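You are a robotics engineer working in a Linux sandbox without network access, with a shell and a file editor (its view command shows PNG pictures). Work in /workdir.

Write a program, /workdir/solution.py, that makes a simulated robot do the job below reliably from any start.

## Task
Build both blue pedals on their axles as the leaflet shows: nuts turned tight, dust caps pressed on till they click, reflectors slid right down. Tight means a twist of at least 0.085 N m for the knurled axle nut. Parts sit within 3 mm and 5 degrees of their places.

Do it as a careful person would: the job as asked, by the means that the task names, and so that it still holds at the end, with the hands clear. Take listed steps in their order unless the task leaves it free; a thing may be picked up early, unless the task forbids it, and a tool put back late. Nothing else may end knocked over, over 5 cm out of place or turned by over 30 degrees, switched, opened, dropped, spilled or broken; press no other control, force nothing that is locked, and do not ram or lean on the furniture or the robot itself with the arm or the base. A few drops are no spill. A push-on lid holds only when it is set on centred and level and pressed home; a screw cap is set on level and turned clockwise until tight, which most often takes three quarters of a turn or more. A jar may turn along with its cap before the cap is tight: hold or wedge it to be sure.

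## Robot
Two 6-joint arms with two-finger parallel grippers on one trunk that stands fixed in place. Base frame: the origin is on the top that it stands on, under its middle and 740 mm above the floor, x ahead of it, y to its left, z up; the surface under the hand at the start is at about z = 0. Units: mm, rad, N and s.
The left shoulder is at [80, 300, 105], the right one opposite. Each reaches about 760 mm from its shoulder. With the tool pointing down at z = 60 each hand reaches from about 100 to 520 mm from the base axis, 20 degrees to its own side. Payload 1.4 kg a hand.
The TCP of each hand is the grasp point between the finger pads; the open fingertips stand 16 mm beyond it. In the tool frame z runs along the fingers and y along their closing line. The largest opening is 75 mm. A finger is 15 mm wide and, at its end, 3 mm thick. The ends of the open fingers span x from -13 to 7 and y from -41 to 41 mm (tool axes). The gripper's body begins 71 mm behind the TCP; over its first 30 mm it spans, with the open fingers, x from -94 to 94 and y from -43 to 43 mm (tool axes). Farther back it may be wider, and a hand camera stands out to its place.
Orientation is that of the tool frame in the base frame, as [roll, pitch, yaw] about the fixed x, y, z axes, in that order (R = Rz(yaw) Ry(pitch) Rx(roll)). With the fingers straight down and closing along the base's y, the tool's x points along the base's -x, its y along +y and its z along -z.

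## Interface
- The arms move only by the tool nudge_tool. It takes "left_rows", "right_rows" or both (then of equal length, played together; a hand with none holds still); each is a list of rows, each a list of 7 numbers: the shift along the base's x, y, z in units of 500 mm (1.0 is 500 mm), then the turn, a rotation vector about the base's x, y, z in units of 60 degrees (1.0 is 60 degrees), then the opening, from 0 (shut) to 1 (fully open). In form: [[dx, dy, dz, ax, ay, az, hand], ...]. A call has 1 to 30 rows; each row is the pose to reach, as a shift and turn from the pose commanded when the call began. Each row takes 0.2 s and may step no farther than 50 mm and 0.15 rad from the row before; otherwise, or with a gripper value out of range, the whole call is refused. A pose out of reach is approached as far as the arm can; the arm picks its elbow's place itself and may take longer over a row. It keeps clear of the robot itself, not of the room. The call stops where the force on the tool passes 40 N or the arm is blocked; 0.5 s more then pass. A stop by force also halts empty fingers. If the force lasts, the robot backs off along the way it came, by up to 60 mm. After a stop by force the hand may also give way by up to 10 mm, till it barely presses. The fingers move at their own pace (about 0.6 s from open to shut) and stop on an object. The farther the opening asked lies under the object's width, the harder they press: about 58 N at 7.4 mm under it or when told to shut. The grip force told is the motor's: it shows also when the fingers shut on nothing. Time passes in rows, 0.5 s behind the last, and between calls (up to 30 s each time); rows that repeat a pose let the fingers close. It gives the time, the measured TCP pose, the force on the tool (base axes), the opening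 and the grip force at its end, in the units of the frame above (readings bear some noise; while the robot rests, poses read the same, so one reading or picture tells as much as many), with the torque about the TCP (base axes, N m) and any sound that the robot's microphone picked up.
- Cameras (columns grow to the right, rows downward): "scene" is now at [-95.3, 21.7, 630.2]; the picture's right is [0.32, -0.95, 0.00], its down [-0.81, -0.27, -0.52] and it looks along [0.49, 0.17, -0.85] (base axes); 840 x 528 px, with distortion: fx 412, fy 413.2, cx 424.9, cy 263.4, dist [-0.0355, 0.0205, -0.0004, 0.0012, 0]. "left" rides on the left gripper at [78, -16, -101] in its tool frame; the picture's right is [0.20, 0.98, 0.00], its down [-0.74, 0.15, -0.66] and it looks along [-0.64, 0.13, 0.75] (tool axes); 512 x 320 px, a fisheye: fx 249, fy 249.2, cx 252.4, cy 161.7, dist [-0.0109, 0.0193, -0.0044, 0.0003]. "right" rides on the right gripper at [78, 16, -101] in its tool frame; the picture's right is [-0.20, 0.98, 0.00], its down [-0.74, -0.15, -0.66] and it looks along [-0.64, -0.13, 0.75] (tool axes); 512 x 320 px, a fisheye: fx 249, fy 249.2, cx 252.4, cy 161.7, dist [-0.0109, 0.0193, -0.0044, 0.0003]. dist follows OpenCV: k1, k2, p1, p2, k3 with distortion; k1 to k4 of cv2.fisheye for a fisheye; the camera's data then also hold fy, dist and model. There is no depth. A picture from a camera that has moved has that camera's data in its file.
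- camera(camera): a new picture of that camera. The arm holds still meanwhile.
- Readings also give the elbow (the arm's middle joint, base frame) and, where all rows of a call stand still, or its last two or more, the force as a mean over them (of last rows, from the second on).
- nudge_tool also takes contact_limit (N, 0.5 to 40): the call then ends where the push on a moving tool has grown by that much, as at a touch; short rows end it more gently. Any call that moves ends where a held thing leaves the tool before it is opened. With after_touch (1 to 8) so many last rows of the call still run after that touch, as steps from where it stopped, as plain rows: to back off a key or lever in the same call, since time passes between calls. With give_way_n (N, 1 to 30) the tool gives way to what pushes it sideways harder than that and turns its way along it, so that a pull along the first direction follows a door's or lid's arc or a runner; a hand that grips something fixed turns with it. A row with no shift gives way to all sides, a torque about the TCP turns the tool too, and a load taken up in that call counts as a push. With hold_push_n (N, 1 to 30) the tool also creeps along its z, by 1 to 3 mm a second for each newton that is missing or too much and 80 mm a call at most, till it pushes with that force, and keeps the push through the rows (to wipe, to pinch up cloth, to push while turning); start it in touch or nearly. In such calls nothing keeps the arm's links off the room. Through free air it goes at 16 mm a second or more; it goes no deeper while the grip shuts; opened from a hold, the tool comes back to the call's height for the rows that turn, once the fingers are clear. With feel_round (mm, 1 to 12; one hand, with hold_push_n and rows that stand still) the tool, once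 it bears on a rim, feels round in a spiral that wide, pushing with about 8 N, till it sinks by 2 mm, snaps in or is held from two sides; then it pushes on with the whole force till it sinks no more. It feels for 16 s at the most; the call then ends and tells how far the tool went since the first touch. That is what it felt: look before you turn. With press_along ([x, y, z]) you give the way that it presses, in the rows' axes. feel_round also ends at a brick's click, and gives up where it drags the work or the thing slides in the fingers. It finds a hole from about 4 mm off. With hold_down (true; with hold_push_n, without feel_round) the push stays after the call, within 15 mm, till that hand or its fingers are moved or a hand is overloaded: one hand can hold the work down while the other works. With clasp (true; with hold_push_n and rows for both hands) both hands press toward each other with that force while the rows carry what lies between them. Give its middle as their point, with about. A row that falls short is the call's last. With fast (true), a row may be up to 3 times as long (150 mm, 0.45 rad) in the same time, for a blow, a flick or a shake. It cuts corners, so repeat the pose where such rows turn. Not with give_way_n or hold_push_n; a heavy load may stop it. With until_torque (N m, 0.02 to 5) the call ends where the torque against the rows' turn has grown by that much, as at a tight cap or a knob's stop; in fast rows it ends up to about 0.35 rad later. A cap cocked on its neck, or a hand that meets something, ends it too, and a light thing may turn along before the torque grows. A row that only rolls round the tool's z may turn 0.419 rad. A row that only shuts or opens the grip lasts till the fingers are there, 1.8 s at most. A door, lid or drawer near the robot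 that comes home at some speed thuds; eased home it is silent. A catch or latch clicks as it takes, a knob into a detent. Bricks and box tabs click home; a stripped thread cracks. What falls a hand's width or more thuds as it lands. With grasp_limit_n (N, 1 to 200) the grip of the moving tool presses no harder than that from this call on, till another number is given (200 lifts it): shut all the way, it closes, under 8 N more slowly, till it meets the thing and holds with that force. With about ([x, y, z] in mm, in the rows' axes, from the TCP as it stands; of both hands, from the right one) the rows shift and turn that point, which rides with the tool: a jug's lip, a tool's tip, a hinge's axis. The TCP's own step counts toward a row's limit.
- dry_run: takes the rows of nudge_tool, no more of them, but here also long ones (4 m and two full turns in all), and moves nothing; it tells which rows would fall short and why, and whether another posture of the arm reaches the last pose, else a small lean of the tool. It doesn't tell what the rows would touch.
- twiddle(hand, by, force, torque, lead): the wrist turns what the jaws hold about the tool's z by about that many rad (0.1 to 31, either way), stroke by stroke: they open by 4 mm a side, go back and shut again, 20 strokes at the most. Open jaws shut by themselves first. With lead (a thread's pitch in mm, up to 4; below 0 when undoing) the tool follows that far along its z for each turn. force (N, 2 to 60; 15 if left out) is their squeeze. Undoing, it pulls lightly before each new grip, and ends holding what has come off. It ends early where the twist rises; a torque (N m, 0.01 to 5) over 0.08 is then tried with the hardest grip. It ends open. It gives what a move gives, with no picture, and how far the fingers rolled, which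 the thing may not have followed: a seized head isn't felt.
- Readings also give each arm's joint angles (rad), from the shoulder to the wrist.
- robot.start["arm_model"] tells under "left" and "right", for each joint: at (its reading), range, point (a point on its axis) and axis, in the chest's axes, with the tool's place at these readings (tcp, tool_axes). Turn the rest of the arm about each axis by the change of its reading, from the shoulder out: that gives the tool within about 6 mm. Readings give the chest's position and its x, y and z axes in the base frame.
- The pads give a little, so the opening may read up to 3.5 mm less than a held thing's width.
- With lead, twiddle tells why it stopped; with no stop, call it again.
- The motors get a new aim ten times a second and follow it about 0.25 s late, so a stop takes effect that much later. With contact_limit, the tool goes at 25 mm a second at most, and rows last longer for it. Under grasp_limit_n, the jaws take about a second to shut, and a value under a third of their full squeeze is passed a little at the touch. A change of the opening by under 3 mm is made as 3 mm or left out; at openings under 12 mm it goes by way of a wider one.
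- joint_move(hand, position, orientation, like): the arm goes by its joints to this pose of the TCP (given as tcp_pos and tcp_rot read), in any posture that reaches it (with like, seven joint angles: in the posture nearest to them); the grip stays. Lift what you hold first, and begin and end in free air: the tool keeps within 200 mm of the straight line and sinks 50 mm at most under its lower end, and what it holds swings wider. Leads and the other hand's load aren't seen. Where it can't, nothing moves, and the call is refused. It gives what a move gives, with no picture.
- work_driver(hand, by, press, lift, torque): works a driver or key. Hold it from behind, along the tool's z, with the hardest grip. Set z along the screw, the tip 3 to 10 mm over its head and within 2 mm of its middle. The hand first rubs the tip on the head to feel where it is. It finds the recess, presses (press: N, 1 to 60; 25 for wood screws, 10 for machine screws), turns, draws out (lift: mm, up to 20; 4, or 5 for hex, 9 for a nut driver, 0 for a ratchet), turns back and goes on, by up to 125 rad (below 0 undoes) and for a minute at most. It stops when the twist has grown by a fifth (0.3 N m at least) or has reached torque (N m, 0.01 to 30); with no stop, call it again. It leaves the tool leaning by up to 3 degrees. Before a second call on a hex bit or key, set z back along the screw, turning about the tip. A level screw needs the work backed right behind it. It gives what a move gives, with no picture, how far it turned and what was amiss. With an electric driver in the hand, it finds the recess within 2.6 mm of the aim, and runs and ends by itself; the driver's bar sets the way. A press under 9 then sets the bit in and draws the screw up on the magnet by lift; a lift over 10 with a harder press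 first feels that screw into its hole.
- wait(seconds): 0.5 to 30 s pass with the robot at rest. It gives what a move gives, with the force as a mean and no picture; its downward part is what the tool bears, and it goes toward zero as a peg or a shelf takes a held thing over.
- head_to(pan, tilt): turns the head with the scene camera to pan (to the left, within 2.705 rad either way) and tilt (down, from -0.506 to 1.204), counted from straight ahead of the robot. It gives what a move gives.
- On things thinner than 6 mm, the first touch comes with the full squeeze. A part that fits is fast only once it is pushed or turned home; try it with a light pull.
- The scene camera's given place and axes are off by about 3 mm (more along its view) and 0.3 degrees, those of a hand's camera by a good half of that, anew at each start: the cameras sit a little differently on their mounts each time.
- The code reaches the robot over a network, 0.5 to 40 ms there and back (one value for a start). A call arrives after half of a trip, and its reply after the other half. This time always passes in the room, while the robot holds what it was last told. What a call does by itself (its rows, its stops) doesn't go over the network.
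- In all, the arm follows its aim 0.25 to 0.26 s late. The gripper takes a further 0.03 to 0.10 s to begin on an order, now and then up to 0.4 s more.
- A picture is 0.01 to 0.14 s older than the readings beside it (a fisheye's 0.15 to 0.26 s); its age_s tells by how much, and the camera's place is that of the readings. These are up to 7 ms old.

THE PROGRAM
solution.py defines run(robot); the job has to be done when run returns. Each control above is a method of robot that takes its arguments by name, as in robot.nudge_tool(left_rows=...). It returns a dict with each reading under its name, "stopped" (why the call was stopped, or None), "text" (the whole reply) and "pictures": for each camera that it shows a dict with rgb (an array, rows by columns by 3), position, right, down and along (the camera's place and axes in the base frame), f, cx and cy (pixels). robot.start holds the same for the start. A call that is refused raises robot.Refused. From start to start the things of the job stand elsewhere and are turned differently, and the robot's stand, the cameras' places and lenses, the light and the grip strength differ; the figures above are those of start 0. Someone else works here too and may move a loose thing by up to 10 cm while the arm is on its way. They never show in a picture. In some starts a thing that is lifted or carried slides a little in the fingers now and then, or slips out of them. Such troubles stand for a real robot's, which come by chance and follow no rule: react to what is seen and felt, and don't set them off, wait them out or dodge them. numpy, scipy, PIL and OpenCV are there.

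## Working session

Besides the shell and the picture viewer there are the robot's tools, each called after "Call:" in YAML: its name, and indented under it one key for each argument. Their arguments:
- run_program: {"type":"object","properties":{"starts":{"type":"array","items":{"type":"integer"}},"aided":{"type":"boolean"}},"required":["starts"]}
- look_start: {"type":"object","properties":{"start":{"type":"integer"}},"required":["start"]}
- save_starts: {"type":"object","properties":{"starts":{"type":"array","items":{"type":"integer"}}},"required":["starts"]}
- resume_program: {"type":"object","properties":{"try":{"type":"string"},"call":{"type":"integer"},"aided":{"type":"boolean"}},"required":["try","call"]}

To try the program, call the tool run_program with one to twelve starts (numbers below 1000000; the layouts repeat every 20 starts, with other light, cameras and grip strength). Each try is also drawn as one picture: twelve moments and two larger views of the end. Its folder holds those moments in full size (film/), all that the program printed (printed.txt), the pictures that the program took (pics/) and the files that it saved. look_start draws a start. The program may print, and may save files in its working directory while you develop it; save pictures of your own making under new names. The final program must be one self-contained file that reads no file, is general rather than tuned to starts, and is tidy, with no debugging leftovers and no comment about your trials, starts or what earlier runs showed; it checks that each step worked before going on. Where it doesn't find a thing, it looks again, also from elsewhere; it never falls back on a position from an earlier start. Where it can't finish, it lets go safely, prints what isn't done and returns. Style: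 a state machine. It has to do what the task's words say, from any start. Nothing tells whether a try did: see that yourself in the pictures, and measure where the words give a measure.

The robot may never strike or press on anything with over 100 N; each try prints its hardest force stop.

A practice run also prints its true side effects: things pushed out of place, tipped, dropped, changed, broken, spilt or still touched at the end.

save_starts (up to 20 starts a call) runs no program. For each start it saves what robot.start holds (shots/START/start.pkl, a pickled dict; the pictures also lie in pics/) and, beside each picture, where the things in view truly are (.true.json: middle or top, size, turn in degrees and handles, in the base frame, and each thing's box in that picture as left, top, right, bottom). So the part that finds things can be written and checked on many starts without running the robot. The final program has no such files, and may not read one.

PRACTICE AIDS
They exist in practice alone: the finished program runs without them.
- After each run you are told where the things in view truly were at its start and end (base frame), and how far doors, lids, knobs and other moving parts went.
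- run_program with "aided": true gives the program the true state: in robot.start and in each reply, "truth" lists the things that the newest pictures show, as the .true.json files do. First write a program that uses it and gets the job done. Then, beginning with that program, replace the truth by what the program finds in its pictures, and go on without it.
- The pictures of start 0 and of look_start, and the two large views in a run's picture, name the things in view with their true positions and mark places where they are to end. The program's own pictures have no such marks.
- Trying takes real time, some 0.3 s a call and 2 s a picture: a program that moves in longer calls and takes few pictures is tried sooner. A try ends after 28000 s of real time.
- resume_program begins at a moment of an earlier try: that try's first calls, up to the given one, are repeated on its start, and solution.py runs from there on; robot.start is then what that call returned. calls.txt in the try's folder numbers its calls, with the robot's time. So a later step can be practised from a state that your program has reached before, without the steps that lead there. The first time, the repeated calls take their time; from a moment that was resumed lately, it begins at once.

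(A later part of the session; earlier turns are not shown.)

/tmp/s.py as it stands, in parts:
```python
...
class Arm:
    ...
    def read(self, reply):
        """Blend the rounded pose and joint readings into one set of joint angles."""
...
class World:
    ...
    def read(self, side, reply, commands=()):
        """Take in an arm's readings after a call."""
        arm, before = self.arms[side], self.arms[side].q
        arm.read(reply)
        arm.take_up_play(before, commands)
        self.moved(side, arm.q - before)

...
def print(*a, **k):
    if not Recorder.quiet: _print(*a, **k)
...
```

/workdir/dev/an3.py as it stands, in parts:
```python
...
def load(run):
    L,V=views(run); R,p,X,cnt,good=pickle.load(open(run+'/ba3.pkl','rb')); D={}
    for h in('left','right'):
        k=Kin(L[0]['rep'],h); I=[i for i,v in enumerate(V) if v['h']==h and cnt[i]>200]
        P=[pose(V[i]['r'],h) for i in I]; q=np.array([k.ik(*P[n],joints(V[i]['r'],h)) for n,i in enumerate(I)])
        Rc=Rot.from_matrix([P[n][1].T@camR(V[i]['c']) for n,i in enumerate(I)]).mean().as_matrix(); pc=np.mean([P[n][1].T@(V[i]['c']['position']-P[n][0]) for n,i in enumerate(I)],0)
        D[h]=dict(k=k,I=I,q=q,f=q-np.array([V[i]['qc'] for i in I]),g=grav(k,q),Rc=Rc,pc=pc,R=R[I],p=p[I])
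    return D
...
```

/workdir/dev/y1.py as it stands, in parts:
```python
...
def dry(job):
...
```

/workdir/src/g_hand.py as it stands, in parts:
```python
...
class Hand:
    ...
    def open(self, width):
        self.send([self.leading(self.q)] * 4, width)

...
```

Call:
run_program:
  starts: [0,20,40,60,61,62,80]
  aided: true

```text
start 0: the program ran to its end; ended at 500 s after 225 calls; force stops 0; side effects: none; picture: runs/019_start0/film.png
truly, at the start (base frame, mm): large red bearing middle [256.0, 127.0, 17.0], turned -90.0 degrees; pedal body middle [165.0, 217.0, 39.0], turned 153.0 degrees; small green bearing middle [256.0, 182.0, 17.0], turned -90.0 degrees; pedal reflector middle [255.0, 71.0, 37.0], turned -90.0 degrees; pedal reflector middle [255.0, 35.0, 37.0], turned -90.0 degrees; large red bearing middle [254.0, -93.0, 17.0], turned -90.0 degrees; pedal body middle [258.0, -205.0, 39.0], turned 177.0 degrees; small green bearing middle [253.0, -148.0, 17.0], turned -90.0 degrees; pedal reflector middle [255.0, -1.0, 37.0], turned -90.0 degrees; pedal reflector middle [254.0, -37.0, 37.0], turned -90.0 degrees; knurled axle nut middle [448.0, 201.0, 6.0], turned 96.0 degrees; pedal dust cap middle [286.0, 262.0, 11.0], turned 53.0 degrees; knurled axle nut middle [427.0, -150.0, 6.0], turned 131.0 degrees; pedal dust cap middle [476.0, -131.0, 11.0], turned 128.0 degrees; arbor spacer middle [425.0, -300.0, 6.0], turned -90.0 degrees; arbor spacer middle [315.0, -400.0, 77.0], turned -90.0 degrees
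truly, at the end (base frame, mm): large red bearing middle [256.0, 127.0, 17.0], turned -90.0 degrees; pedal body middle [165.0, 217.0, 39.0], turned 153.0 degrees; small green bearing middle [256.0, 182.0, 17.0], turned -90.0 degrees; pedal reflector middle [255.0, 71.0, 37.0], turned -90.0 degrees; pedal reflector middle [255.0, 35.0, 37.0], turned -90.0 degrees; large red bearing middle [254.0, -93.0, 17.0], turned -90.0 degrees; pedal body middle [258.0, -205.0, 39.0], turned 177.0 degrees; small green bearing middle [253.0, -148.0, 17.0], turned -90.0 degrees; pedal reflector middle [255.0, -1.0, 37.0], turned -90.0 degrees; pedal reflector middle [254.0, -37.0, 37.0], turned -90.0 degrees; knurled axle nut middle [448.0, 201.0, 6.0], turned 96.0 degrees; pedal dust cap middle [286.0, 262.0, 11.0], turned 53.0 degrees; knurled axle nut middle [427.0, -150.0, 6.0], turned 131.0 degrees; pedal dust cap middle [476.0, -131.0, 11.0], turned 128.0 degrees; arbor spacer middle [315.0, -400.0, 77.0], turned -90.0 degrees; pedal parts board middle [255.0, 17.0, 12.0], turned -90.0 degrees
real 246 s, cpu 8 s

start 20: the program ran to its end; ended at 643 s after 312 calls; force stops 0; side effects: none; picture: runs/019_start20/film.png
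truly, at the start (base frame, mm): large red bearing middle [256.0, 127.0, 17.0], turned -90.0 degrees; pedal body middle [165.0, 217.0, 39.0], turned 153.0 degrees; small green bearing middle [256.0, 182.0, 17.0], turned -90.0 degrees; pedal reflector middle [255.0, 71.0, 37.0], turned -90.0 degrees; pedal reflector middle [255.0, 35.0, 37.0], turned -90.0 degrees; large red bearing middle [254.0, -93.0, 17.0], turned -90.0 degrees; pedal body middle [258.0, -205.0, 39.0], turned 177.0 degrees; small green bearing middle [253.0, -148.0, 17.0], turned -90.0 degrees; pedal reflector middle [255.0, -1.0, 37.0], turned -90.0 degrees; pedal reflector middle [254.0, -37.0, 37.0], turned -90.0 degrees; knurled axle nut middle [448.0, 201.0, 6.0], turned 96.0 degrees; pedal dust cap middle [286.0, 262.0, 11.0], turned 53.0 degrees; knurled axle nut middle [427.0, -150.0, 6.0], turned 131.0 degrees; pedal dust cap middle [476.0, -131.0, 11.0], turned 128.0 degrees; arbor spacer middle [425.0, -300.0, 6.0], turned -90.0 degrees; arbor spacer middle [315.0, -400.0, 77.0], turned -90.0 degrees
truly, at the end (base frame, mm): large red bearing middle [256.0, 127.0, 17.0], turned -90.0 degrees; pedal body middle [165.0, 217.0, 39.0], turned 153.0 degrees; small green bearing middle [256.0, 182.0, 17.0], turned -90.0 degrees; pedal reflector middle [255.0, 71.0, 37.0], turned -90.0 degrees; pedal reflector middle [255.0, 35.0, 37.0], turned -90.0 degrees; large red bearing middle [254.0, -93.0, 17.0], turned -90.0 degrees; pedal body middle [258.0, -205.0, 39.0], turned 177.0 degrees; small green bearing middle [253.0, -148.0, 17.0], turned -90.0 degrees; pedal reflector middle [255.0, -1.0, 37.0], turned -90.0 degrees; pedal reflector middle [254.0, -37.0, 37.0], turned -90.0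 degrees; knurled axle nut middle [448.0, 201.0, 6.0], turned 96.0 degrees; pedal dust cap middle [286.0, 262.0, 11.0], turned 53.0 degrees; knurled axle nut middle [427.0, -150.0, 6.0], turned 131.0 degrees; pedal dust cap middle [476.0, -131.0, 11.0], turned 128.0 degrees; arbor spacer middle [315.0, -400.0, 77.0], turned -90.0 degrees; steel wire wheel middle [315.0, -400.0, 65.0], turned -90.0 degrees
real 310 s, cpu 9 s

start 40: the program ran to its end; ended at 562 s after 382 calls; force stops 0; side effects: none; picture: runs/019_start40/film.png
truly, at the start (base frame, mm): large red bearing middle [256.0, 127.0, 17.0], turned -90.0 degrees; pedal body middle [165.0, 217.0, 39.0], turned 153.0 degrees; small green bearing middle [256.0, 182.0, 17.0], turned -90.0 degrees; pedal reflector middle [255.0, 71.0, 37.0], turned -90.0 degrees; pedal reflector middle [255.0, 35.0, 37.0], turned -90.0 degrees; large red bearing middle [254.0, -93.0, 17.0], turned -90.0 degrees; pedal body middle [258.0, -205.0, 39.0], turned 177.0 degrees; small green bearing middle [253.0, -148.0, 17.0], turned -90.0 degrees; pedal reflector middle [255.0, -1.0, 37.0], turned -90.0 degrees; pedal reflector middle [254.0, -37.0, 37.0], turned -90.0 degrees; knurled axle nut middle [448.0, 201.0, 6.0], turned 96.0 degrees; pedal dust cap middle [286.0, 262.0, 11.0], turned 53.0 degrees; knurled axle nut middle [427.0, -150.0, 6.0], turned 131.0 degrees; pedal dust cap middle [476.0, -131.0, 11.0], turned 128.0 degrees; arbor spacer middle [425.0, -300.0, 6.0], turned -90.0 degrees; arbor spacer middle [315.0, -400.0, 77.0], turned -90.0 degrees
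truly, at the end (base frame, mm): large red bearing middle [256.0, 127.0, 17.0], turned -90.0 degrees; pedal body middle [165.0, 217.0, 39.0], turned 153.0 degrees; small green bearing middle [256.0, 182.0, 17.0], turned -90.0 degrees; pedal reflector middle [255.0, 71.0, 37.0], turned -90.0 degrees; pedal reflector middle [255.0, 35.0, 37.0], turned -90.0 degrees; large red bearing middle [254.0, -93.0, 17.0], turned -90.0 degrees; pedal body middle [258.0, -205.0, 39.0], turned 177.0 degrees; small green bearing middle [253.0, -148.0, 17.0], turned -90.0 degrees; pedal reflector middle [255.0, -1.0, 37.0], turned -90.0 degrees; pedal reflector middle [254.0, -37.0, 37.0], turned -90.0 degrees; knurled axle nut middle [448.0, 201.0, 6.0], turned 96.0 degrees; pedal dust cap middle [286.0, 262.0, 11.0], turned 53.0 degrees; knurled axle nut middle [427.0, -150.0, 6.0], turned 131.0 degrees; pedal dust cap middle [476.0, -131.0, 11.0], turned 128.0 degrees; arbor spacer middle [315.0, -400.0, 77.0], turned -90.0 degrees; steel wire wheel middle [315.0, -400.0, 65.0], turned -90.0 degrees
real 287 s, cpu 9 s

start 60: the program ran to its end; ended at 641 s after 302 calls; force stops 0; side effects: pd reflector is still touched; picture: runs/019_start60/film.png
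truly, at the start (base frame, mm): large red bearing middle [256.0, 127.0, 17.0], turned -90.0 degrees; pedal body middle [165.0, 217.0, 39.0], turned 153.0 degrees; small green bearing middle [256.0, 182.0, 17.0], turned -90.0 degrees; pedal reflector middle [255.0, 71.0, 37.0], turned -90.0 degrees; pedal reflector middle [255.0, 35.0, 37.0], turned -90.0 degrees; large red bearing middle [254.0, -93.0, 17.0], turned -90.0 degrees; pedal body middle [258.0, -205.0, 39.0], turned 177.0 degrees; small green bearing middle [253.0, -148.0, 17.0], turned -90.0 degrees; pedal reflector middle [255.0, -1.0, 37.0], turned -90.0 degrees; pedal reflector middle [254.0, -37.0, 37.0], turned -90.0 degrees; knurled axle nut middle [448.0, 201.0, 6.0], turned 96.0 degrees; pedal dust cap middle [286.0, 262.0, 11.0], turned 53.0 degrees; knurled axle nut middle [427.0, -150.0, 6.0], turned 131.0 degrees; pedal dust cap middle [476.0, -131.0, 11.0], turned 128.0 degrees; arbor spacer middle [425.0, -300.0, 6.0], turned -90.0 degrees; arbor spacer middle [315.0, -400.0, 77.0], turned -90.0 degrees
truly, at the end (base frame, mm): pedal body middle [165.0, 217.0, 39.0], turned 153.0 degrees; small green bearing middle [256.0, 182.0, 17.0], turned -90.0 degrees; pedal reflector middle [255.0, 71.0, 37.0], turned -90.0 degrees; pedal reflector middle [385.0, 168.0, 135.0], turned -88.0 degrees; large red bearing middle [254.0, -93.0, 17.0], turned -90.0 degrees; pedal body middle [385.0, 130.0, 76.0], turned -90.0 degrees; small green bearing middle [254.0, -148.0, 17.0], turned -90.0 degrees; pedal reflector middle [255.0, -1.0, 37.0], turned -90.0 degrees; pedal reflector middle [254.0, -37.0, 37.0], turned -90.0 degrees; knurled axle nut middle [448.0, 201.0, 6.0], turned 96.0 degrees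; pedal dust cap middle [286.0, 262.0, 11.0], turned 53.0 degrees; knurled axle nut middle [427.0, -150.0, 6.0], turned 131.0 degrees; pedal dust cap middle [476.0, -131.0, 11.0], turned 128.0 degrees; arbor spacer middle [315.0, -400.0, 77.0], turned -90.0 degrees; steel wire wheel middle [315.0, -400.0, 65.0], turned -90.0 degrees; stripping disc middle [425.0, -380.0, 7.0], turned -90.0 degrees
real 661 s, cpu 18 s

start 61: the program ran to its end; ended at 782 s after 356 calls; force stops 0; side effects: pd reflector is still touched; picture: runs/019_start61/film.png
truly, at the start (base frame, mm): large red bearing middle [271.0, 241.0, 17.0], turned -84.0 degrees; pedal body middle [163.0, 111.0, 39.0], turned 89.0 degrees; small green bearing middle [265.0, 296.0, 17.0], turned -84.0 degrees; pedal reflector middle [277.0, 185.0, 37.0], turned -84.0 degrees; pedal reflector middle [280.0, 150.0, 37.0], turned -84.0 degrees; large red bearing middle [294.0, 22.0, 17.0], turned -84.0 degrees; pedal body middle [438.0, -101.0, 39.0], turned -144.0 degrees; small green bearing middle [300.0, -32.0, 17.0], turned -84.0 degrees; pedal reflector middle [284.0, 114.0, 37.0], turned -84.0 degrees; pedal reflector middle [288.0, 78.0, 37.0], turned -84.0 degrees; knurled axle nut middle [451.0, 222.0, 6.0], turned -172.0 degrees; pedal dust cap middle [542.0, 293.0, 11.0], turned 55.0 degrees; knurled axle nut middle [312.0, -100.0, 6.0], turned 65.0 degrees; pedal dust cap middle [255.0, -91.0, 11.0], turned 18.0 degrees; arbor spacer middle [425.0, -300.0, 6.0], turned -90.0 degrees; arbor spacer middle [315.0, -400.0, 77.0], turned -90.0 degrees
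truly, at the end (base frame, mm): large red bearing middle [270.0, 241.0, 17.0], turned -84.0 degrees; pedal body middle [385.0, 130.0, 76.0], turned 91.0 degrees; small green bearing middle [265.0, 295.0, 17.0], turned -84.0 degrees; pedal reflector middle [384.0, 168.0, 136.0], turned -91.0 degrees; pedal reflector middle [280.0, 149.0, 37.0], turned -84.0 degrees; pedal body middle [438.0, -101.0, 39.0], turned -144.0 degrees; small green bearing middle [300.0, -33.0, 17.0], turned -84.0 degrees; pedal reflector middle [284.0, 113.0, 37.0], turned -84.0 degrees; pedal reflector middle [288.0, 77.0, 37.0], turned -84.0 degrees; knurled axle nut middle [451.0, 222.0, 6.0], turned -172.0 degrees; pedal dust cap middle [542.0, 293.0, 11.0], turned 55.0 degrees; knurled axle nut middle [312.0, -100.0, 6.0], turned 65.0 degrees; pedal dust cap middle [255.0, -91.0, 11.0], turned 18.0 degrees; arbor spacer middle [315.0, -400.0, 77.0], turned -90.0 degrees; steel wire wheel middle [315.0, -400.0, 65.0], turned -90.0 degrees; pedal parts board middle [282.0, 131.0, 12.0], turned -84.0 degrees
real 784 s, cpu 21 s

start 62: the program ran to its end; ended at 712 s after 341 calls; force stops 0; side effects: pd reflector is still touched; picture: runs/019_start62/film.png
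truly, at the start (base frame, mm): large red bearing middle [220.0, 19.0, 17.0], turned -89.0 degrees; pedal body middle [402.0, 55.0, 39.0], turned -89.0 degrees; small green bearing middle [219.0, 74.0, 17.0], turned -89.0 degrees; pedal reflector middle [220.0, -37.0, 37.0], turned -89.0 degrees; pedal reflector middle [221.0, -73.0, 37.0], turned -89.0 degrees; large red bearing middle [222.0, -201.0, 17.0], turned -89.0 degrees; pedal body middle [275.0, -112.0, 39.0], turned -89.0 degrees; small green bearing middle [222.0, -256.0, 17.0], turned -89.0 degrees; pedal reflector middle [221.0, -109.0, 37.0], turned -89.0 degrees; pedal reflector middle [221.0, -145.0, 37.0], turned -89.0 degrees; knurled axle nut middle [401.0, 133.0, 6.0], turned -113.0 degrees; pedal dust cap middle [218.0, 201.0, 11.0], turned -8.0 degrees; knurled axle nut middle [402.0, -73.0, 6.0], turned 93.0 degrees; pedal dust cap middle [426.0, -179.0, 11.0], turned 125.0 degrees; arbor spacer middle [375.0, -400.0, 6.0], turned -90.0 degrees; folded grey shorts middle [306.0, 410.0, 24.0], turned -89.0 degrees
truly, at the end (base frame, mm): large red bearing middle [335.0, -110.0, 38.0], turned -121.0 degrees; pedal body middle [402.0, 55.0, 39.0], turned -89.0 degrees; small green bearing middle [219.0, 74.0, 17.0], turned -89.0 degrees; pedal reflector middle [220.0, -36.0, 37.0], turned -89.0 degrees; pedal reflector middle [220.0, -72.0, 37.0], turned -89.0 degrees; large red bearing middle [222.0, -201.0, 17.0], turned -89.0 degrees; pedal body middle [335.0, -110.0, 76.0], turned -91.0 degrees; small green bearing middle [222.0, -256.0, 17.0], turned -89.0 degrees; pedal reflector middle [333.0, -147.0, 137.0], turned -91.0 degrees; pedal reflector middle [221.0, -144.0, 37.0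], turned -89.0 degrees; knurled axle nut middle [401.0, 133.0, 6.0], turned -113.0 degrees; pedal dust cap middle [218.0, 201.0, 11.0], turned -8.0 degrees; knurled axle nut middle [402.0, -73.0, 6.0], turned 93.0 degrees; pedal dust cap middle [426.0, -179.0, 11.0], turned 125.0 degrees; pedal parts board middle [221.0, -90.0, 12.0], turned -89.0 degrees; folded grey shorts middle [306.0, 410.0, 24.0], turned -89.0 degrees
real 685 s, cpu 19 s

start 80: the program ran to its end; ended at 428 s after 199 calls; force stops 0; side effects: pd nut is still touched; picture: runs/019_start80/film.png
truly, at the start (base frame, mm): large red bearing middle [256.0, 127.0, 17.0], turned -90.0 degrees; pedal body middle [165.0, 217.0, 39.0], turned 153.0 degrees; small green bearing middle [256.0, 182.0, 17.0], turned -90.0 degrees; pedal reflector middle [255.0, 71.0, 37.0], turned -90.0 degrees; pedal reflector middle [255.0, 35.0, 37.0], turned -90.0 degrees; large red bearing middle [254.0, -93.0, 17.0], turned -90.0 degrees; pedal body middle [258.0, -205.0, 39.0], turned 177.0 degrees; small green bearing middle [253.0, -148.0, 17.0], turned -90.0 degrees; pedal reflector middle [255.0, -1.0, 37.0], turned -90.0 degrees; pedal reflector middle [254.0, -37.0, 37.0], turned -90.0 degrees; knurled axle nut middle [448.0, 201.0, 6.0], turned 96.0 degrees; pedal dust cap middle [286.0, 262.0, 11.0], turned 53.0 degrees; knurled axle nut middle [427.0, -150.0, 6.0], turned 131.0 degrees; pedal dust cap middle [476.0, -131.0, 11.0], turned 128.0 degrees; arbor spacer middle [425.0, -300.0, 6.0], turned -90.0 degrees; arbor spacer middle [315.0, -400.0, 77.0], turned -90.0 degrees
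truly, at the end (base frame, mm): large red bearing middle [256.0, 127.0, 17.0], turned -90.0 degrees; pedal body middle [165.0, 217.0, 39.0], turned 153.0 degrees; small green bearing middle [256.0, 182.0, 17.0], turned -90.0 degrees; pedal reflector middle [255.0, 71.0, 37.0], turned -90.0 degrees; pedal reflector middle [255.0, 35.0, 37.0], turned -90.0 degrees; large red bearing middle [254.0, -93.0, 17.0], turned -90.0 degrees; pedal body middle [258.0, -205.0, 39.0], turned 177.0 degrees; small green bearing middle [253.0, -148.0, 17.0], turned -90.0 degrees; pedal reflector middle [255.0, -1.0, 37.0], turned -90.0 degrees; pedal reflector middle [254.0, -37.0, 37.0], turned -90.0 degrees; knurled axle nut middle [385.0, 132.0, 136.0], turned 75.0 degrees; pedal dust cap middle [286.0, 262.0, 11.0], turned 53.0 degrees; knurled axle nut middle [427.0, -150.0, 6.0], turned 131.0 degrees; pedal dust cap middle [476.0, -131.0, 11.0], turned 128.0 degrees; arbor spacer middle [315.0, -400.0, 77.0], turned -90.0 degrees; steel wire wheel middle [315.0, -400.0, 65.0], turned -90.0 degrees
real 418 s, cpu 12 s
```

```bash
cd /workdir; for s in 0 20 40; do echo == $s; grep PROBE runs/019_start$s/notes.txt | awk '{printf "%s,%s:%s %s | ", $3,$4,substr($5,1,1),$NF; if (NR%8==0) print ""}' | tr -d ']'; echo; done; for s in 60 61 62 80; do echo == $s; grep -B5 -A3 SEAT runs/019_start$s/notes.txt | cut -c1-170 | grep -v "=="; grep PECK runs/019_start$s/notes.txt | awk '{$1="";$2="";$3=sprintf("%.1f",$3);$4=sprintf("%.1f",$4); print}' | sed 's/\[ */[/g; s/  */ /g'; done
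```

```text
== 0
-66,-62:l  | -66,-50:l -89.4 | -66,-38:H -50.7 | -66,-14:H -45.8 | -66,10:H -45.5 | -66,38:H -44.7 | -66,50:H -44.4 | -66,62:H -43.5 | 
-78,62:l -90.8 | -78,50:l -89.6 | -78,38:H -46.7 | -78,10:H  | -78,-14:H  | -78,-38:H -46.8 | -78,-50:l -89.5 | -78,-62:l -89.2 | 
-88,-62:l -89.7 | -88,-50:l  | -88,-38:H -50.1 | -88,-14:H -62.9 | -88,10:H  | -88,38:H -50.2 | -88,50:l -89.6 | -88,62:l -89.8 | 
-98,62:l -89.9 | -98,50:l -88.9 | -98,38:H  | -98,10:H -72.8 | -98,-14:H -72.8 | -98,-38:H -70.5 | -98,-50:l -88.5 | -98,-62:l -88.1 | 
-108,-62:l  | -108,-50:l -89.1 | -108,-38:l -87.9 | -108,-14:l -87.8 | -108,10:l -89.1 | -108,38:l -88.7 | -108,50:l -88.4 | -108,62:l -87.5 | 

== 20
24,-50:l -100.9 | 24,-34:f -110.1 | 24,-16:f -109.8 | 24,2:f -110.3 | 24,20:f -110.5 | 24,42:f -110.5 | 36,42:f -111.2 | 36,20:f -110.5 | 
36,2:f -110.2 | 36,-16:f -110.4 | 36,-34:f -110.9 | 36,-50:f -111.3 | 52,-50:f -112.4 | 52,-34:f -111.5 | 52,-16:f -109.1 | 52,2:f  | 
52,20:f -112.1 | 52,42:f -112.6 | 68,42:f -113.3 | 68,20:f -113.6 | 68,2:f -114.1 | 68,-16:f -107.9 | 68,-34:f -113.7 | 68,-50:f -112.8 | 
84,-50:f -113.2 | 84,-34:f -113.3 | 84,-16:H -102.2 | 84,2:f -114.1 | 84,20:f -113.7 | 84,42:f -114.2 | 98,42:f -114.2 | 98,20:f  | 
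98,2:f -114.7 | 98,-16:H -105.1 | 98,-34:f  | 98,-50:f -114.8 | 
== 40
-60,50:l -89.9 | -60,60:l -90.5 | -60,70:l -90.3 | -35,70:l -81.2 | -35,60:l  | -35,50:l -80.6 | -10,50:l -80.3 | -10,60:l -81.3 | 
-10,70:l  | 8,70:l -90.7 | 8,60:l -91.6 | 8,50:l -92.2 | 8,-50:l -61.5 | 8,-60:l -80.9 | 8,-70:l -91.2 | -10,-70:l -81.9 | 
-10,-60:l -80.6 | -10,-50:l -70.5 | -35,-50:l  | -35,-60:l -80.1 | -35,-70:l -80.6 | -60,-70:l -89.5 | -60,-60:l -79.2 | -60,-50:l  | 
-60,50:l -88.4 | -60,60:l -90.8 | -60,70:l -89.7 | -35,70:l -80.7 | -35,60:l -80.6 | -35,50:l -76.7 | -10,50:H -74.2 | -10,60:l -81.8 | 
-10,70:l -79.5 | 8,70:l -90.5 | 8,60:l  | 8,50:l -91.7 | 8,-50:l -89.6 | 8,-60:l -60.8 | 8,-70:l -60.1 | -10,-70:l -70.2 | 
-10,-60:l -68.9 | -10,-50:l -76.8 | -35,-50:l -76.3 | -35,-60:l -42.6 | -35,-70:l -40.6 | -60,-70:l -78.2 | -60,-60:l -78.3 | -60,-50:H -72.5 | 

== 60
#107    seek reflector 0.54 at [256.9  31.7  37.5] moved [1.9 0.2 1. ] [ 0.1 -2.9 -0.6] true-est [-0.3  3.4 -0.4] tilt 0 est 2.8
#109    seek reflector 0.52 at [384.3 164.5 114.2] moved [-0.2 -0.   0.3] [-0.  -0.1  0.1] true-est [-0.4  3.6 -1.2] tilt 3 est 0.3
#114    seek reflector 0.46 at [384.9 163.3 105.2] moved [-0.1 -0.   0.1] [-0. -0.  0.] true-est [ 0.1  3.8 -1.2] tilt 3 est 0.1
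#114 SEAT [[  0.    1.    0.  385.1]
 [ -1.    0.    0.  163.5]] [[ -1.   -0.    0.2 386.6]
 [ -0.    1.    0.  163.1]]
#120    glide to z 147.6 miss [ 0.2 -0.8  0.9] F [6.3, -2.8, 2.7] w 5.9
 0.0 -2.4 [-0.2 -2.9 104.5] [0.9 -2.1 102.9] [1.1 -1.6 102.1]
 0.0 -2.0 [-0.2 -2.2 104.7] [0.3 -1.8 104.7] [0.4 -1.9 102. ]
 0.0 -1.6 [-0. -1.6 105.9] [0.4 -1.1 104.1] [0.1 -1.8 101.6]
 0.0 -1.2 [-1. -1.1 105.2] [-0.2 -0.2 104.5] [0.1 0.5 95.3]
 0.0 -0.8 [0.2 -0.8 105.7] [0.4 -0.1 103.8] [0.7 0.6 97.2]
 0.0 -0.4 [0. -0.3 105.9] [-0.1 -1. 103.3] [-0.7 -1.1 101.6]
 0.0 -0.0 [-0.2 0.1 104.6] [0.2 0.8 103.5] [-0. 0.8 96.3]
 0.0 0.4 [-0.1 0.2 105. ] [0.2 0.8 103.6] [0.2 1. 97.2]
 0.0 0.8 [0.3 0.9 105.5] [0.4 1.3 101.5] [0.2 1.6 96.1]
 0.0 1.2 [-0.6 1.4 104.6] [0. 2.4 103.1] [-0.3 1.7 95.5]
 0.0 1.6 [0.3 1.6 105.1] [0.2 1.3 103.4] [0.4 1.7 96.3]
 0.0 2.0 [0.2 1.9 104.6] [0.4 1.5 103. ] [-0.4 2.1 96.7]
 0.0 2.4 [-0.1 2.2 105.1] [0.4 2.4 103.6] [0.2 1.9 96.4]
 -1.6 0.0 [-1.4 -0.2 104.7] [-1. 0.1 104.1] [-1.2 -0.2 102.2]
 -1.2 0.0 [-1. 0.2 105.2] [-0.9 0. 102. ] [-1.3 -0. 102.2]
 -0.8 0.0 [-1.5 0. 104.7] [-0.7 0.1 103.3] [-0.4 0. 100.9]
 -0.4 0.0 [-0.6 -0.1 104.8] [-0.3 1. 104. ] [-1.2 0.3 101.9]
 -0.0 0.0 [0.4 0. 102.8] [0.7 0.2 103.9] [-0.1 -0.5 101.9]
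 0.4 0.0 [0.4 0.1 106. ] [-0.3 0.5 102.3] [-0.5 0.5 101.6]
 0.8 0.0 [0.7 0. 105.3] [0.6 -0.6 103.4] [0.3 -1. 101.9]
 1.2 0.0 [1.4 -0.1 105.1] [1.2 0.7 103.5] [0.6 0.5 101.2]
 1.6 0.0 [1.1 0. 105.3] [2. 0.3 103.5] [1.8 -0.8 101.8]
 -0.6 -1.0 [-0.5 -1.3 105.1] [0.1 -1.1 103.8] [-0.2 -2.1 102.1]
 -0.6 0.0 [-0.6 -0.2 104.6] [-0.1 -0.1 103.7] [-1.2 0. 101.9]
 -0.6 1.0 [-1.1 0.9 105.3] [-0.6 1.1 103.6] [-0.8 -0.2 102.1]
 0.6 -1.0 [0.2 -1.2 105.1] [0.6 -2. 102.8] [0.6 -2.4 100.6]
 0.6 0.0 [0.6 -0.4 105.3] [0.5 -1. 102.1] [-0.1 -1.1 102.1]
 0.6 1.0 [0.7 1. 105.6] [-0.4 0.5 102.2] [-0.4 0.7 102.1]
== 61
#102    seek reflector 0.61 at [274.4 184.7  37.8] moved [2.3 0.5 1.2] [ 0.5 -2.9  0.1] true-est [ 2.   0.7 -0.8] tilt 0 est 2.6
#104    seek reflector 0.54 at [383.4 166.6 119.4] moved [-0.3  0.   0.3] [ 0.  -0.   0.4] true-est [ 2.9  1.4 -1.4] tilt 2 est 0.5
#109    seek reflector 0.46 at [383.5 166.3 105.3] moved [-0.1 -0.   0.2] [-0.  -0.1  0.2] true-est [ 2.6  0.6 -1.3] tilt 2 est 0.2
#109 SEAT [[  0.   -1.    0.  383.6]
 [  1.    0.    0.  166.1]] [[ -1.    0.    0.2 384. ]
 [  0.    1.   -0.  166.3]]
#118    glide to z 148.2 miss [-0.5  0.3  0.5] F [2.8, -1.3, 3.1] w 5.9
 0.0 -2.4 [-0.1 -2.2 105.4] [0.4 -1.7 102.5] [0.4 -1.4 95.1]
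 0.0 -2.0 [-0.3 -1.6 104.6] [-0.6 -2.6 102.9] [-0.2 -1.5 95.7]
 0.0 -1.6 [-0.2 -1.6 105.5] [-0.3 -2.2 102.9] [0. -1.5 95.8]
 0.0 -1.2 [0.6 -0.7 105. ] [0.5 -1. 102.8] [0.4 -1.4 95.1]
 0.0 -0.8 [-0.3 -0.8 105.6] [-0.3 -1.1 102.9] [-0.2 -1.2 95.5]
 0.0 -0.4 [-0.3 -0.4 105.3] [-0.7 -1.7 103.1] [-0.2 -0.6 96.3]
 0.0 -0.0 [-0.4 -0.2 103.3] [-0.5 -0.8 101.8] [-0.5 -0.9 95.4]
 0.0 0.4 [0.2 0.3 105.6] [0.3 0.4 100.9] [0.3 0.3 95.8]
 0.0 0.8 [-0.9 0.9 103.3] [0.2 -0.2 102.8] [0.7 0.6 96. ]
 0.0 1.2 [-0.1 1.4 105.3] [0.2 1.6 102.8] [-0.1 0.6 97.2]
 0.0 1.6 [0.2 1.5 104.3] [-0.3 1.6 103.9] [-0.7 0.9 96.1]
 0.0 2.0 [-0. 1.9 105.6] [-0.3 1.3 103.6] [-0.5 0.9 96.3]
 0.0 2.4 [-0.3 2.2 104.7] [-0.5 1.8 104.6] [-0.7 0.9 96. ]
 -1.6 0.0 [-0.4 -0.4 103.9] [-1.3 -0.6 103.4] [-0.9 0.2 96.4]
 -1.2 0.0 [-1.3 0.3 105.3] [-1.1 0.5 102.8] [-1. 0.6 96.5]
 -0.8 0.0 [-0.7 -0.1 106.1] [-0.8 -0.5 102. ] [-0.7 -0.4 96.8]
 -0.4 0.0 [0.5 -0.8 105.1] [-0.3 -1.2 102.7] [-0.2 -0.8 94.3]
 -0.0 0.0 [-0. 0.3 104.7] [-0.2 -0.9 101.9] [0.1 -0.9 95.9]
 0.4 0.0 [0.3 0.2 105.8] [-0.1 -0.9 103.8] [0.1 -0.9 96.2]
 0.8 0.0 [0.6 0.2 105.4] [0.8 0.5 103.8] [0.5 -0.5 96.4]
 1.2 0.0 [0.9 0.1 104.2] [0.8 -0.2 102.4] [0.8 -0.6 96.1]
 1.6 0.0 [1.3 0.2 105.4] [1.3 -0.2 103.7] [0.6 -0.2 96. ]
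 -0.6 -1.0 [-0.4 -1.1 104.4] [-1. -3. 103.6] [-0.9 -3.2 102.4]
 -0.6 0.0 [-0.4 -0.6 105.1] [-0.7 -1.4 103.6] [-0.3 -0.7 96.9]
 -0.6 1.0 [-0.6 0.5 106.3] [-0.4 0.8 102.5] [-0.5 0.9 97. ]
 0.6 -1.0 [0.4 -1.2 105.3] [0.8 -0.5 101.7] [0.8 -0.8 94.7]
 0.6 0.0 [0.7 0.1 105.2] [0.8 -0. 103. ] [0.7 -0.3 96.7]
 0.6 1.0 [0.4 1.6 104.2] [0.2 0.7 102.7] [0.3 0.7 93.2]
== 62
#109    seek reflector 0.59 at [ 219.5 -111.2   38.1] moved [ 1.4 -0.1  0.9] [-0.1 -2.2  0.6] true-est [ 1.6  1.  -1.1] tilt 1 est 2.1
#111    seek reflector 0.71 at [ 335.  -148.8  115. ] moved [-0.  -0.1  0.1] [-0.1 -0.  -0. ] true-est [ 1.   0.6 -1. ] tilt 2 est 0.3
#120    seek reflector 0.57 at [ 333.8 -148.1  105.1] moved [0. 0. 0.] [-0.  -0.1  0.1] true-est [ 1.2  1.2 -1.1] tilt 3 est 0.2
#120 SEAT [[   0.    -1.     0.   333.4]
 [   1.     0.     0.  -148.1]] [[  -1.     0.     0.2  333.3]
 [   0.     1.     0.  -148.2]]
#123    glide to z 148.4 miss [ 0.2 -0.2  0.5] F [1.7, 0.9, 2.9] w 6.0
 0.0 -2.4 [-0.2 -2.5 105.1] [-0.1 -2.7 102.5] [-0.5 -2.1 94.2]
 0.0 -2.0 [0.1 -1.9 105.6] [0.2 -2.2 102.5] [-0.1 -1.6 96.1]
 0.0 -1.6 [-0. -1.8 105.6] [0.1 -2. 103.9] [-0.2 -1.8 95. ]
 0.0 -1.2 [0.1 -1.3 105.1] [-0.2 -1.1 104.8] [-0.4 -0.8 95.8]
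 0.0 -0.8 [0.1 -0.9 104.7] [-0.2 -0.6 103.4] [-0.3 -0.4 94.7]
 0.0 -0.4 [-0.1 -0.4 105.9] [-0.2 -0.3 100.8] [0.1 -0.9 94.4]
 0.0 -0.0 [-0.2 0.3 104.6] [0.3 -0.9 101.1] [0.1 -0.7 94.5]
 0.0 0.4 [0.4 1.6 103. ] [0.9 -0.6 102.2] [0.9 -0.1 95.2]
 0.0 0.8 [-0.5 0.8 105.3] [0. -0.7 101. ] [-0.2 -0.3 93.8]
 0.0 1.2 [-0.8 1.6 106.5] [-0.4 1.1 103.1] [-0.7 1.6 101.1]
 0.0 1.6 [-0. 1.6 105.3] [0.3 0.9 102.1] [0.3 1. 101.2]
 0.0 2.0 [0. 2.2 105.4] [-0.7 2.3 102. ] [-0.7 2.6 101. ]
 0.0 2.4 [0.6 2.8 105.4] [0.6 2.7 102.8] [0.4 3. 100.6]
 -1.6 0.0 [-0.7 -0.6 105.9] [-1.3 -0.3 102.5] [-0.7 -0.8 95.1]
 -1.2 0.0 [-1.4 -0.1 104.7] [-1.5 -0.2 102.1] [-1.2 -0.8 95. ]
 -0.8 0.0 [-0.5 0. 104.8] [-0.7 -0.5 100.4] [-0.6 -0.5 94. ]
 -0.4 0.0 [-0.3 0.3 104.4] [-0.5 0.4 102.3] [-0.1 -0.4 94.8]
 -0.0 0.0 [0.1 -0.1 105. ] [0.3 -0.5 101.7] [0.1 -0.4 95.4]
 0.4 0.0 [0.4 -0.3 105.2] [0.3 -0.5 103.2] [0.2 -0.3 95. ]
 0.8 0.0 [1.1 0.2 104.8] [1.1 -0.2 101.5] [1.2 -0.4 94.6]
 1.2 0.0 [1.6 -0.2 105.2] [1.4 0. 102.9] [1.3 -0.1 95.1]
 1.6 0.0 [1.7 -0. 104.9] [1.6 -0. 102.1] [1.2 -0.1 96.7]
 -0.6 -1.0 [-0.2 -0.9 105. ] [-0.6 -0.7 101.2] [-0.2 -1.5 94.3]
 -0.6 0.0 [-0.2 -0.1 105. ] [-1. 1.2 101.2] [-1.1 1.2 100.9]
 -0.6 1.0 [-0.9 0.7 105.5] [0.2 0.8 102.7] [-0.3 0.6 100.9]
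 0.6 -1.0 [0.3 -1.2 104.8] [0.5 -1.9 101.9] [1.2 -0.4 94.5]
 0.6 0.0 [0.7 -0. 105.6] [0.4 -0.1 100.9] [0.8 -0.6 95.5]
 0.6 1.0 [0.5 0.6 105.6] [0.2 1. 103.4] [0.2 1.1 100.7]
== 80
#33    seek nut 0.23 at [386.7 124.5 143.1] moved [0. 0. 0.] [0. 0. 0.] true-est [-2.7  3.5 -0.6] tilt 0 est 0.1
#35    seek nut 0.53 at [388.1 127.4 132.4] moved [-0.   0.   0.3] [-2.2 -3.9 -0. ] true-est [-2.7  3.4 -0.9] tilt 0 est 4.5
#38    seek nut 0.63 at [387.4 127.1 133.1] moved [-0.5  0.3  0.5] [0.3 0.5 0. ] true-est [-2.5  3.  -1.6] tilt 5 est 0.3
#38 SEAT [[ -0.   -1.    0.  387.6]
 [  1.   -0.    0.  126.8]] [[ -0.9   0.5   0.1 389.2]
 [  0.5   0.9  -0.1 125.9]]
#43    glide to z 148.0 miss [-0.5 -0.2  0.1] F [5.2, -2.5, 2.1] w 16.4
 0.0 -2.5 [-0.5 -2.2 132.5] [-0.2 -2. 129.1] [-0.4 -2.3 127.2]
 0.0 -2.0 [0.2 -1.9 132.2] [-0.1 -2.3 128.2] [-0.5 -2.7 126.4]
 0.0 -1.5 [0.1 -1.7 132.7] [0.1 -1.7 130. ] [-0.5 -1.9 126.4]
 0.0 -1.0 [0. -1.6 133.2] [-1.2 -0.6 129.6] [-0.7 -1.9 126.7]
 0.0 -0.5 [-0.2 -0.2 132. ] [-0.3 -0.7 130. ] [-0.8 -1.8 126.8]
 0.0 0.0 [-0.1 -0.2 132.2] [0.6 -0.4 129.6] [-0.5 -1.9 126.9]
 0.0 0.5 [0.2 0.4 132.6] [0. 1.1 130.2] [-0.1 0.8 129.6]
 0.0 1.0 [-0.1 1. 132.9] [-0.4 0.1 130.4] [-0.8 -0.9 127.7]
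 0.0 1.5 [0.1 1.5 131.5] [0.5 0.6 130.1] [-0.4 -1. 127.2]
 0.0 2.0 [-0.4 1.9 131.7] [-0.1 2. 130.8] [-0.2 2. 129.6]
 0.0 2.5 [-0.4 2.4 132. ] [-0.1 2.8 130.5] [-0.1 2.7 129.7]
 -2.5 0.0 [-2.6 -0.2 131.5] [-2.5 -0.1 130.7] [-2.5 -0.2 129.8]
 -2.0 0.0 [-2. -0. 131.5] [-2. -0.2 130.7] [-2. -0.4 129.4]
 -1.5 0.0 [-1.4 -0. 131.8] [-1.2 0.1 130.1] [-1.1 -0.8 127.1]
 -1.0 0.0 [-1.1 -0.1 132.1] [-1.2 -0.4 130.4] [-0.8 -0.8 127.3]
 -0.5 0.0 [-0.5 0.1 132. ] [-0.4 -0.1 129.9] [-0.7 -0.7 127.4]
 0.0 0.0 [-0.3 -0.3 131.6] [-0.1 -0.2 130.8] [-0.3 -0.6 127.4]
 0.5 0.0 [0.4 -0.1 132.8] [0.4 -0.3 130.2] [0.2 -0.9 127.4]
 1.0 0.0 [0.7 -0.1 133.2] [0.9 -0.2 130.7] [0.7 -0.5 127.3]
 1.5 0.0 [1.8 -0.1 131.5] [1.3 0.1 130.4] [1.2 -0.2 127.2]
 2.0 0.0 [1.7 -0.2 132.2] [1.9 -0.1 132.5] [1.7 -0.4 129.4]
 2.5 0.0 [2.4 0.1 132.3] [2.4 -0.4 130.7] [2.4 -0.3 129.9]
```

```bash
cd /workdir; grep "PROBE.*HIT" runs/019_start{0,20,40}/notes.txt | cut -d' ' -f3-; python3 - <<'E'
exec(open('/workdir/dev/lib.py').read())
import re
D=pickle.load(open('/workdir/runs/019_start40/dry.pkl','rb'))
print(D[0][2][:900]); print(D[-1][2][:700])
E
```

```text
-66 -38 HIT [-67.2 -41.  -50.7]
-66 -14 HIT [-68.1 -37.1 -45.8]
-66 10 HIT [-68.3 -35.  -45.5]
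-66 38 HIT [-68.3 -33.3 -44.7]
-66 50 HIT [-68.4 -32.2 -44.4]
-66 62 HIT [-68.5 -31.3 -43.5]
-78 38 HIT [-77.9  36.9 -46.7]
-78 10 HIT [-78.8  10.3 -63. ]
-78 -14 HIT [-78.2 -13.9 -63. ]
-78 -38 HIT [-79.2 -37.6 -46.8]
-88 -38 HIT [-89.8 -38.9 -50.1]
-88 -14 HIT [-88.6 -14.3 -62.9]
-88 10 HIT [-89.1  10.  -63. ]
-88 38 HIT [-88.5  36.3 -50.2]
-98 38 HIT [-99.4  35.8 -71. ]
-98 10 HIT [-99.9   9.8 -72.8]
-98 -14 HIT [-99.6 -13.5 -72.8]
-98 -38 HIT [-99.6 -37.7 -70.5]
84 -16 HIT [  77.6  -17.2 -102.2]
98 -16 HIT [  98.1  -14.  -105.1]
-10 50 HIT [-10.3  51.6 -74.2]
-60 -50 HIT [-59.9 -50.4 -72.5]
right hand would fall short: row 28, 29, 30 (row 28: the arm would meet the robot's body; short by 8.0 mm and 0.0 rad; no clear posture reaches the last pose from here; it does with the tool turned by [-0.087, 0.506, -0.105] rad about the base axes)
right hand would fall short: row 15, 16, 17, 18, 19, 20, 21, 22, 23, 24, 25, 26, 27, 28, 29, 30 (row 15: the arm can't take that pose from this posture; short by 10.0 mm and 0.017 rad; no clear posture reaches the last pose from here)
```

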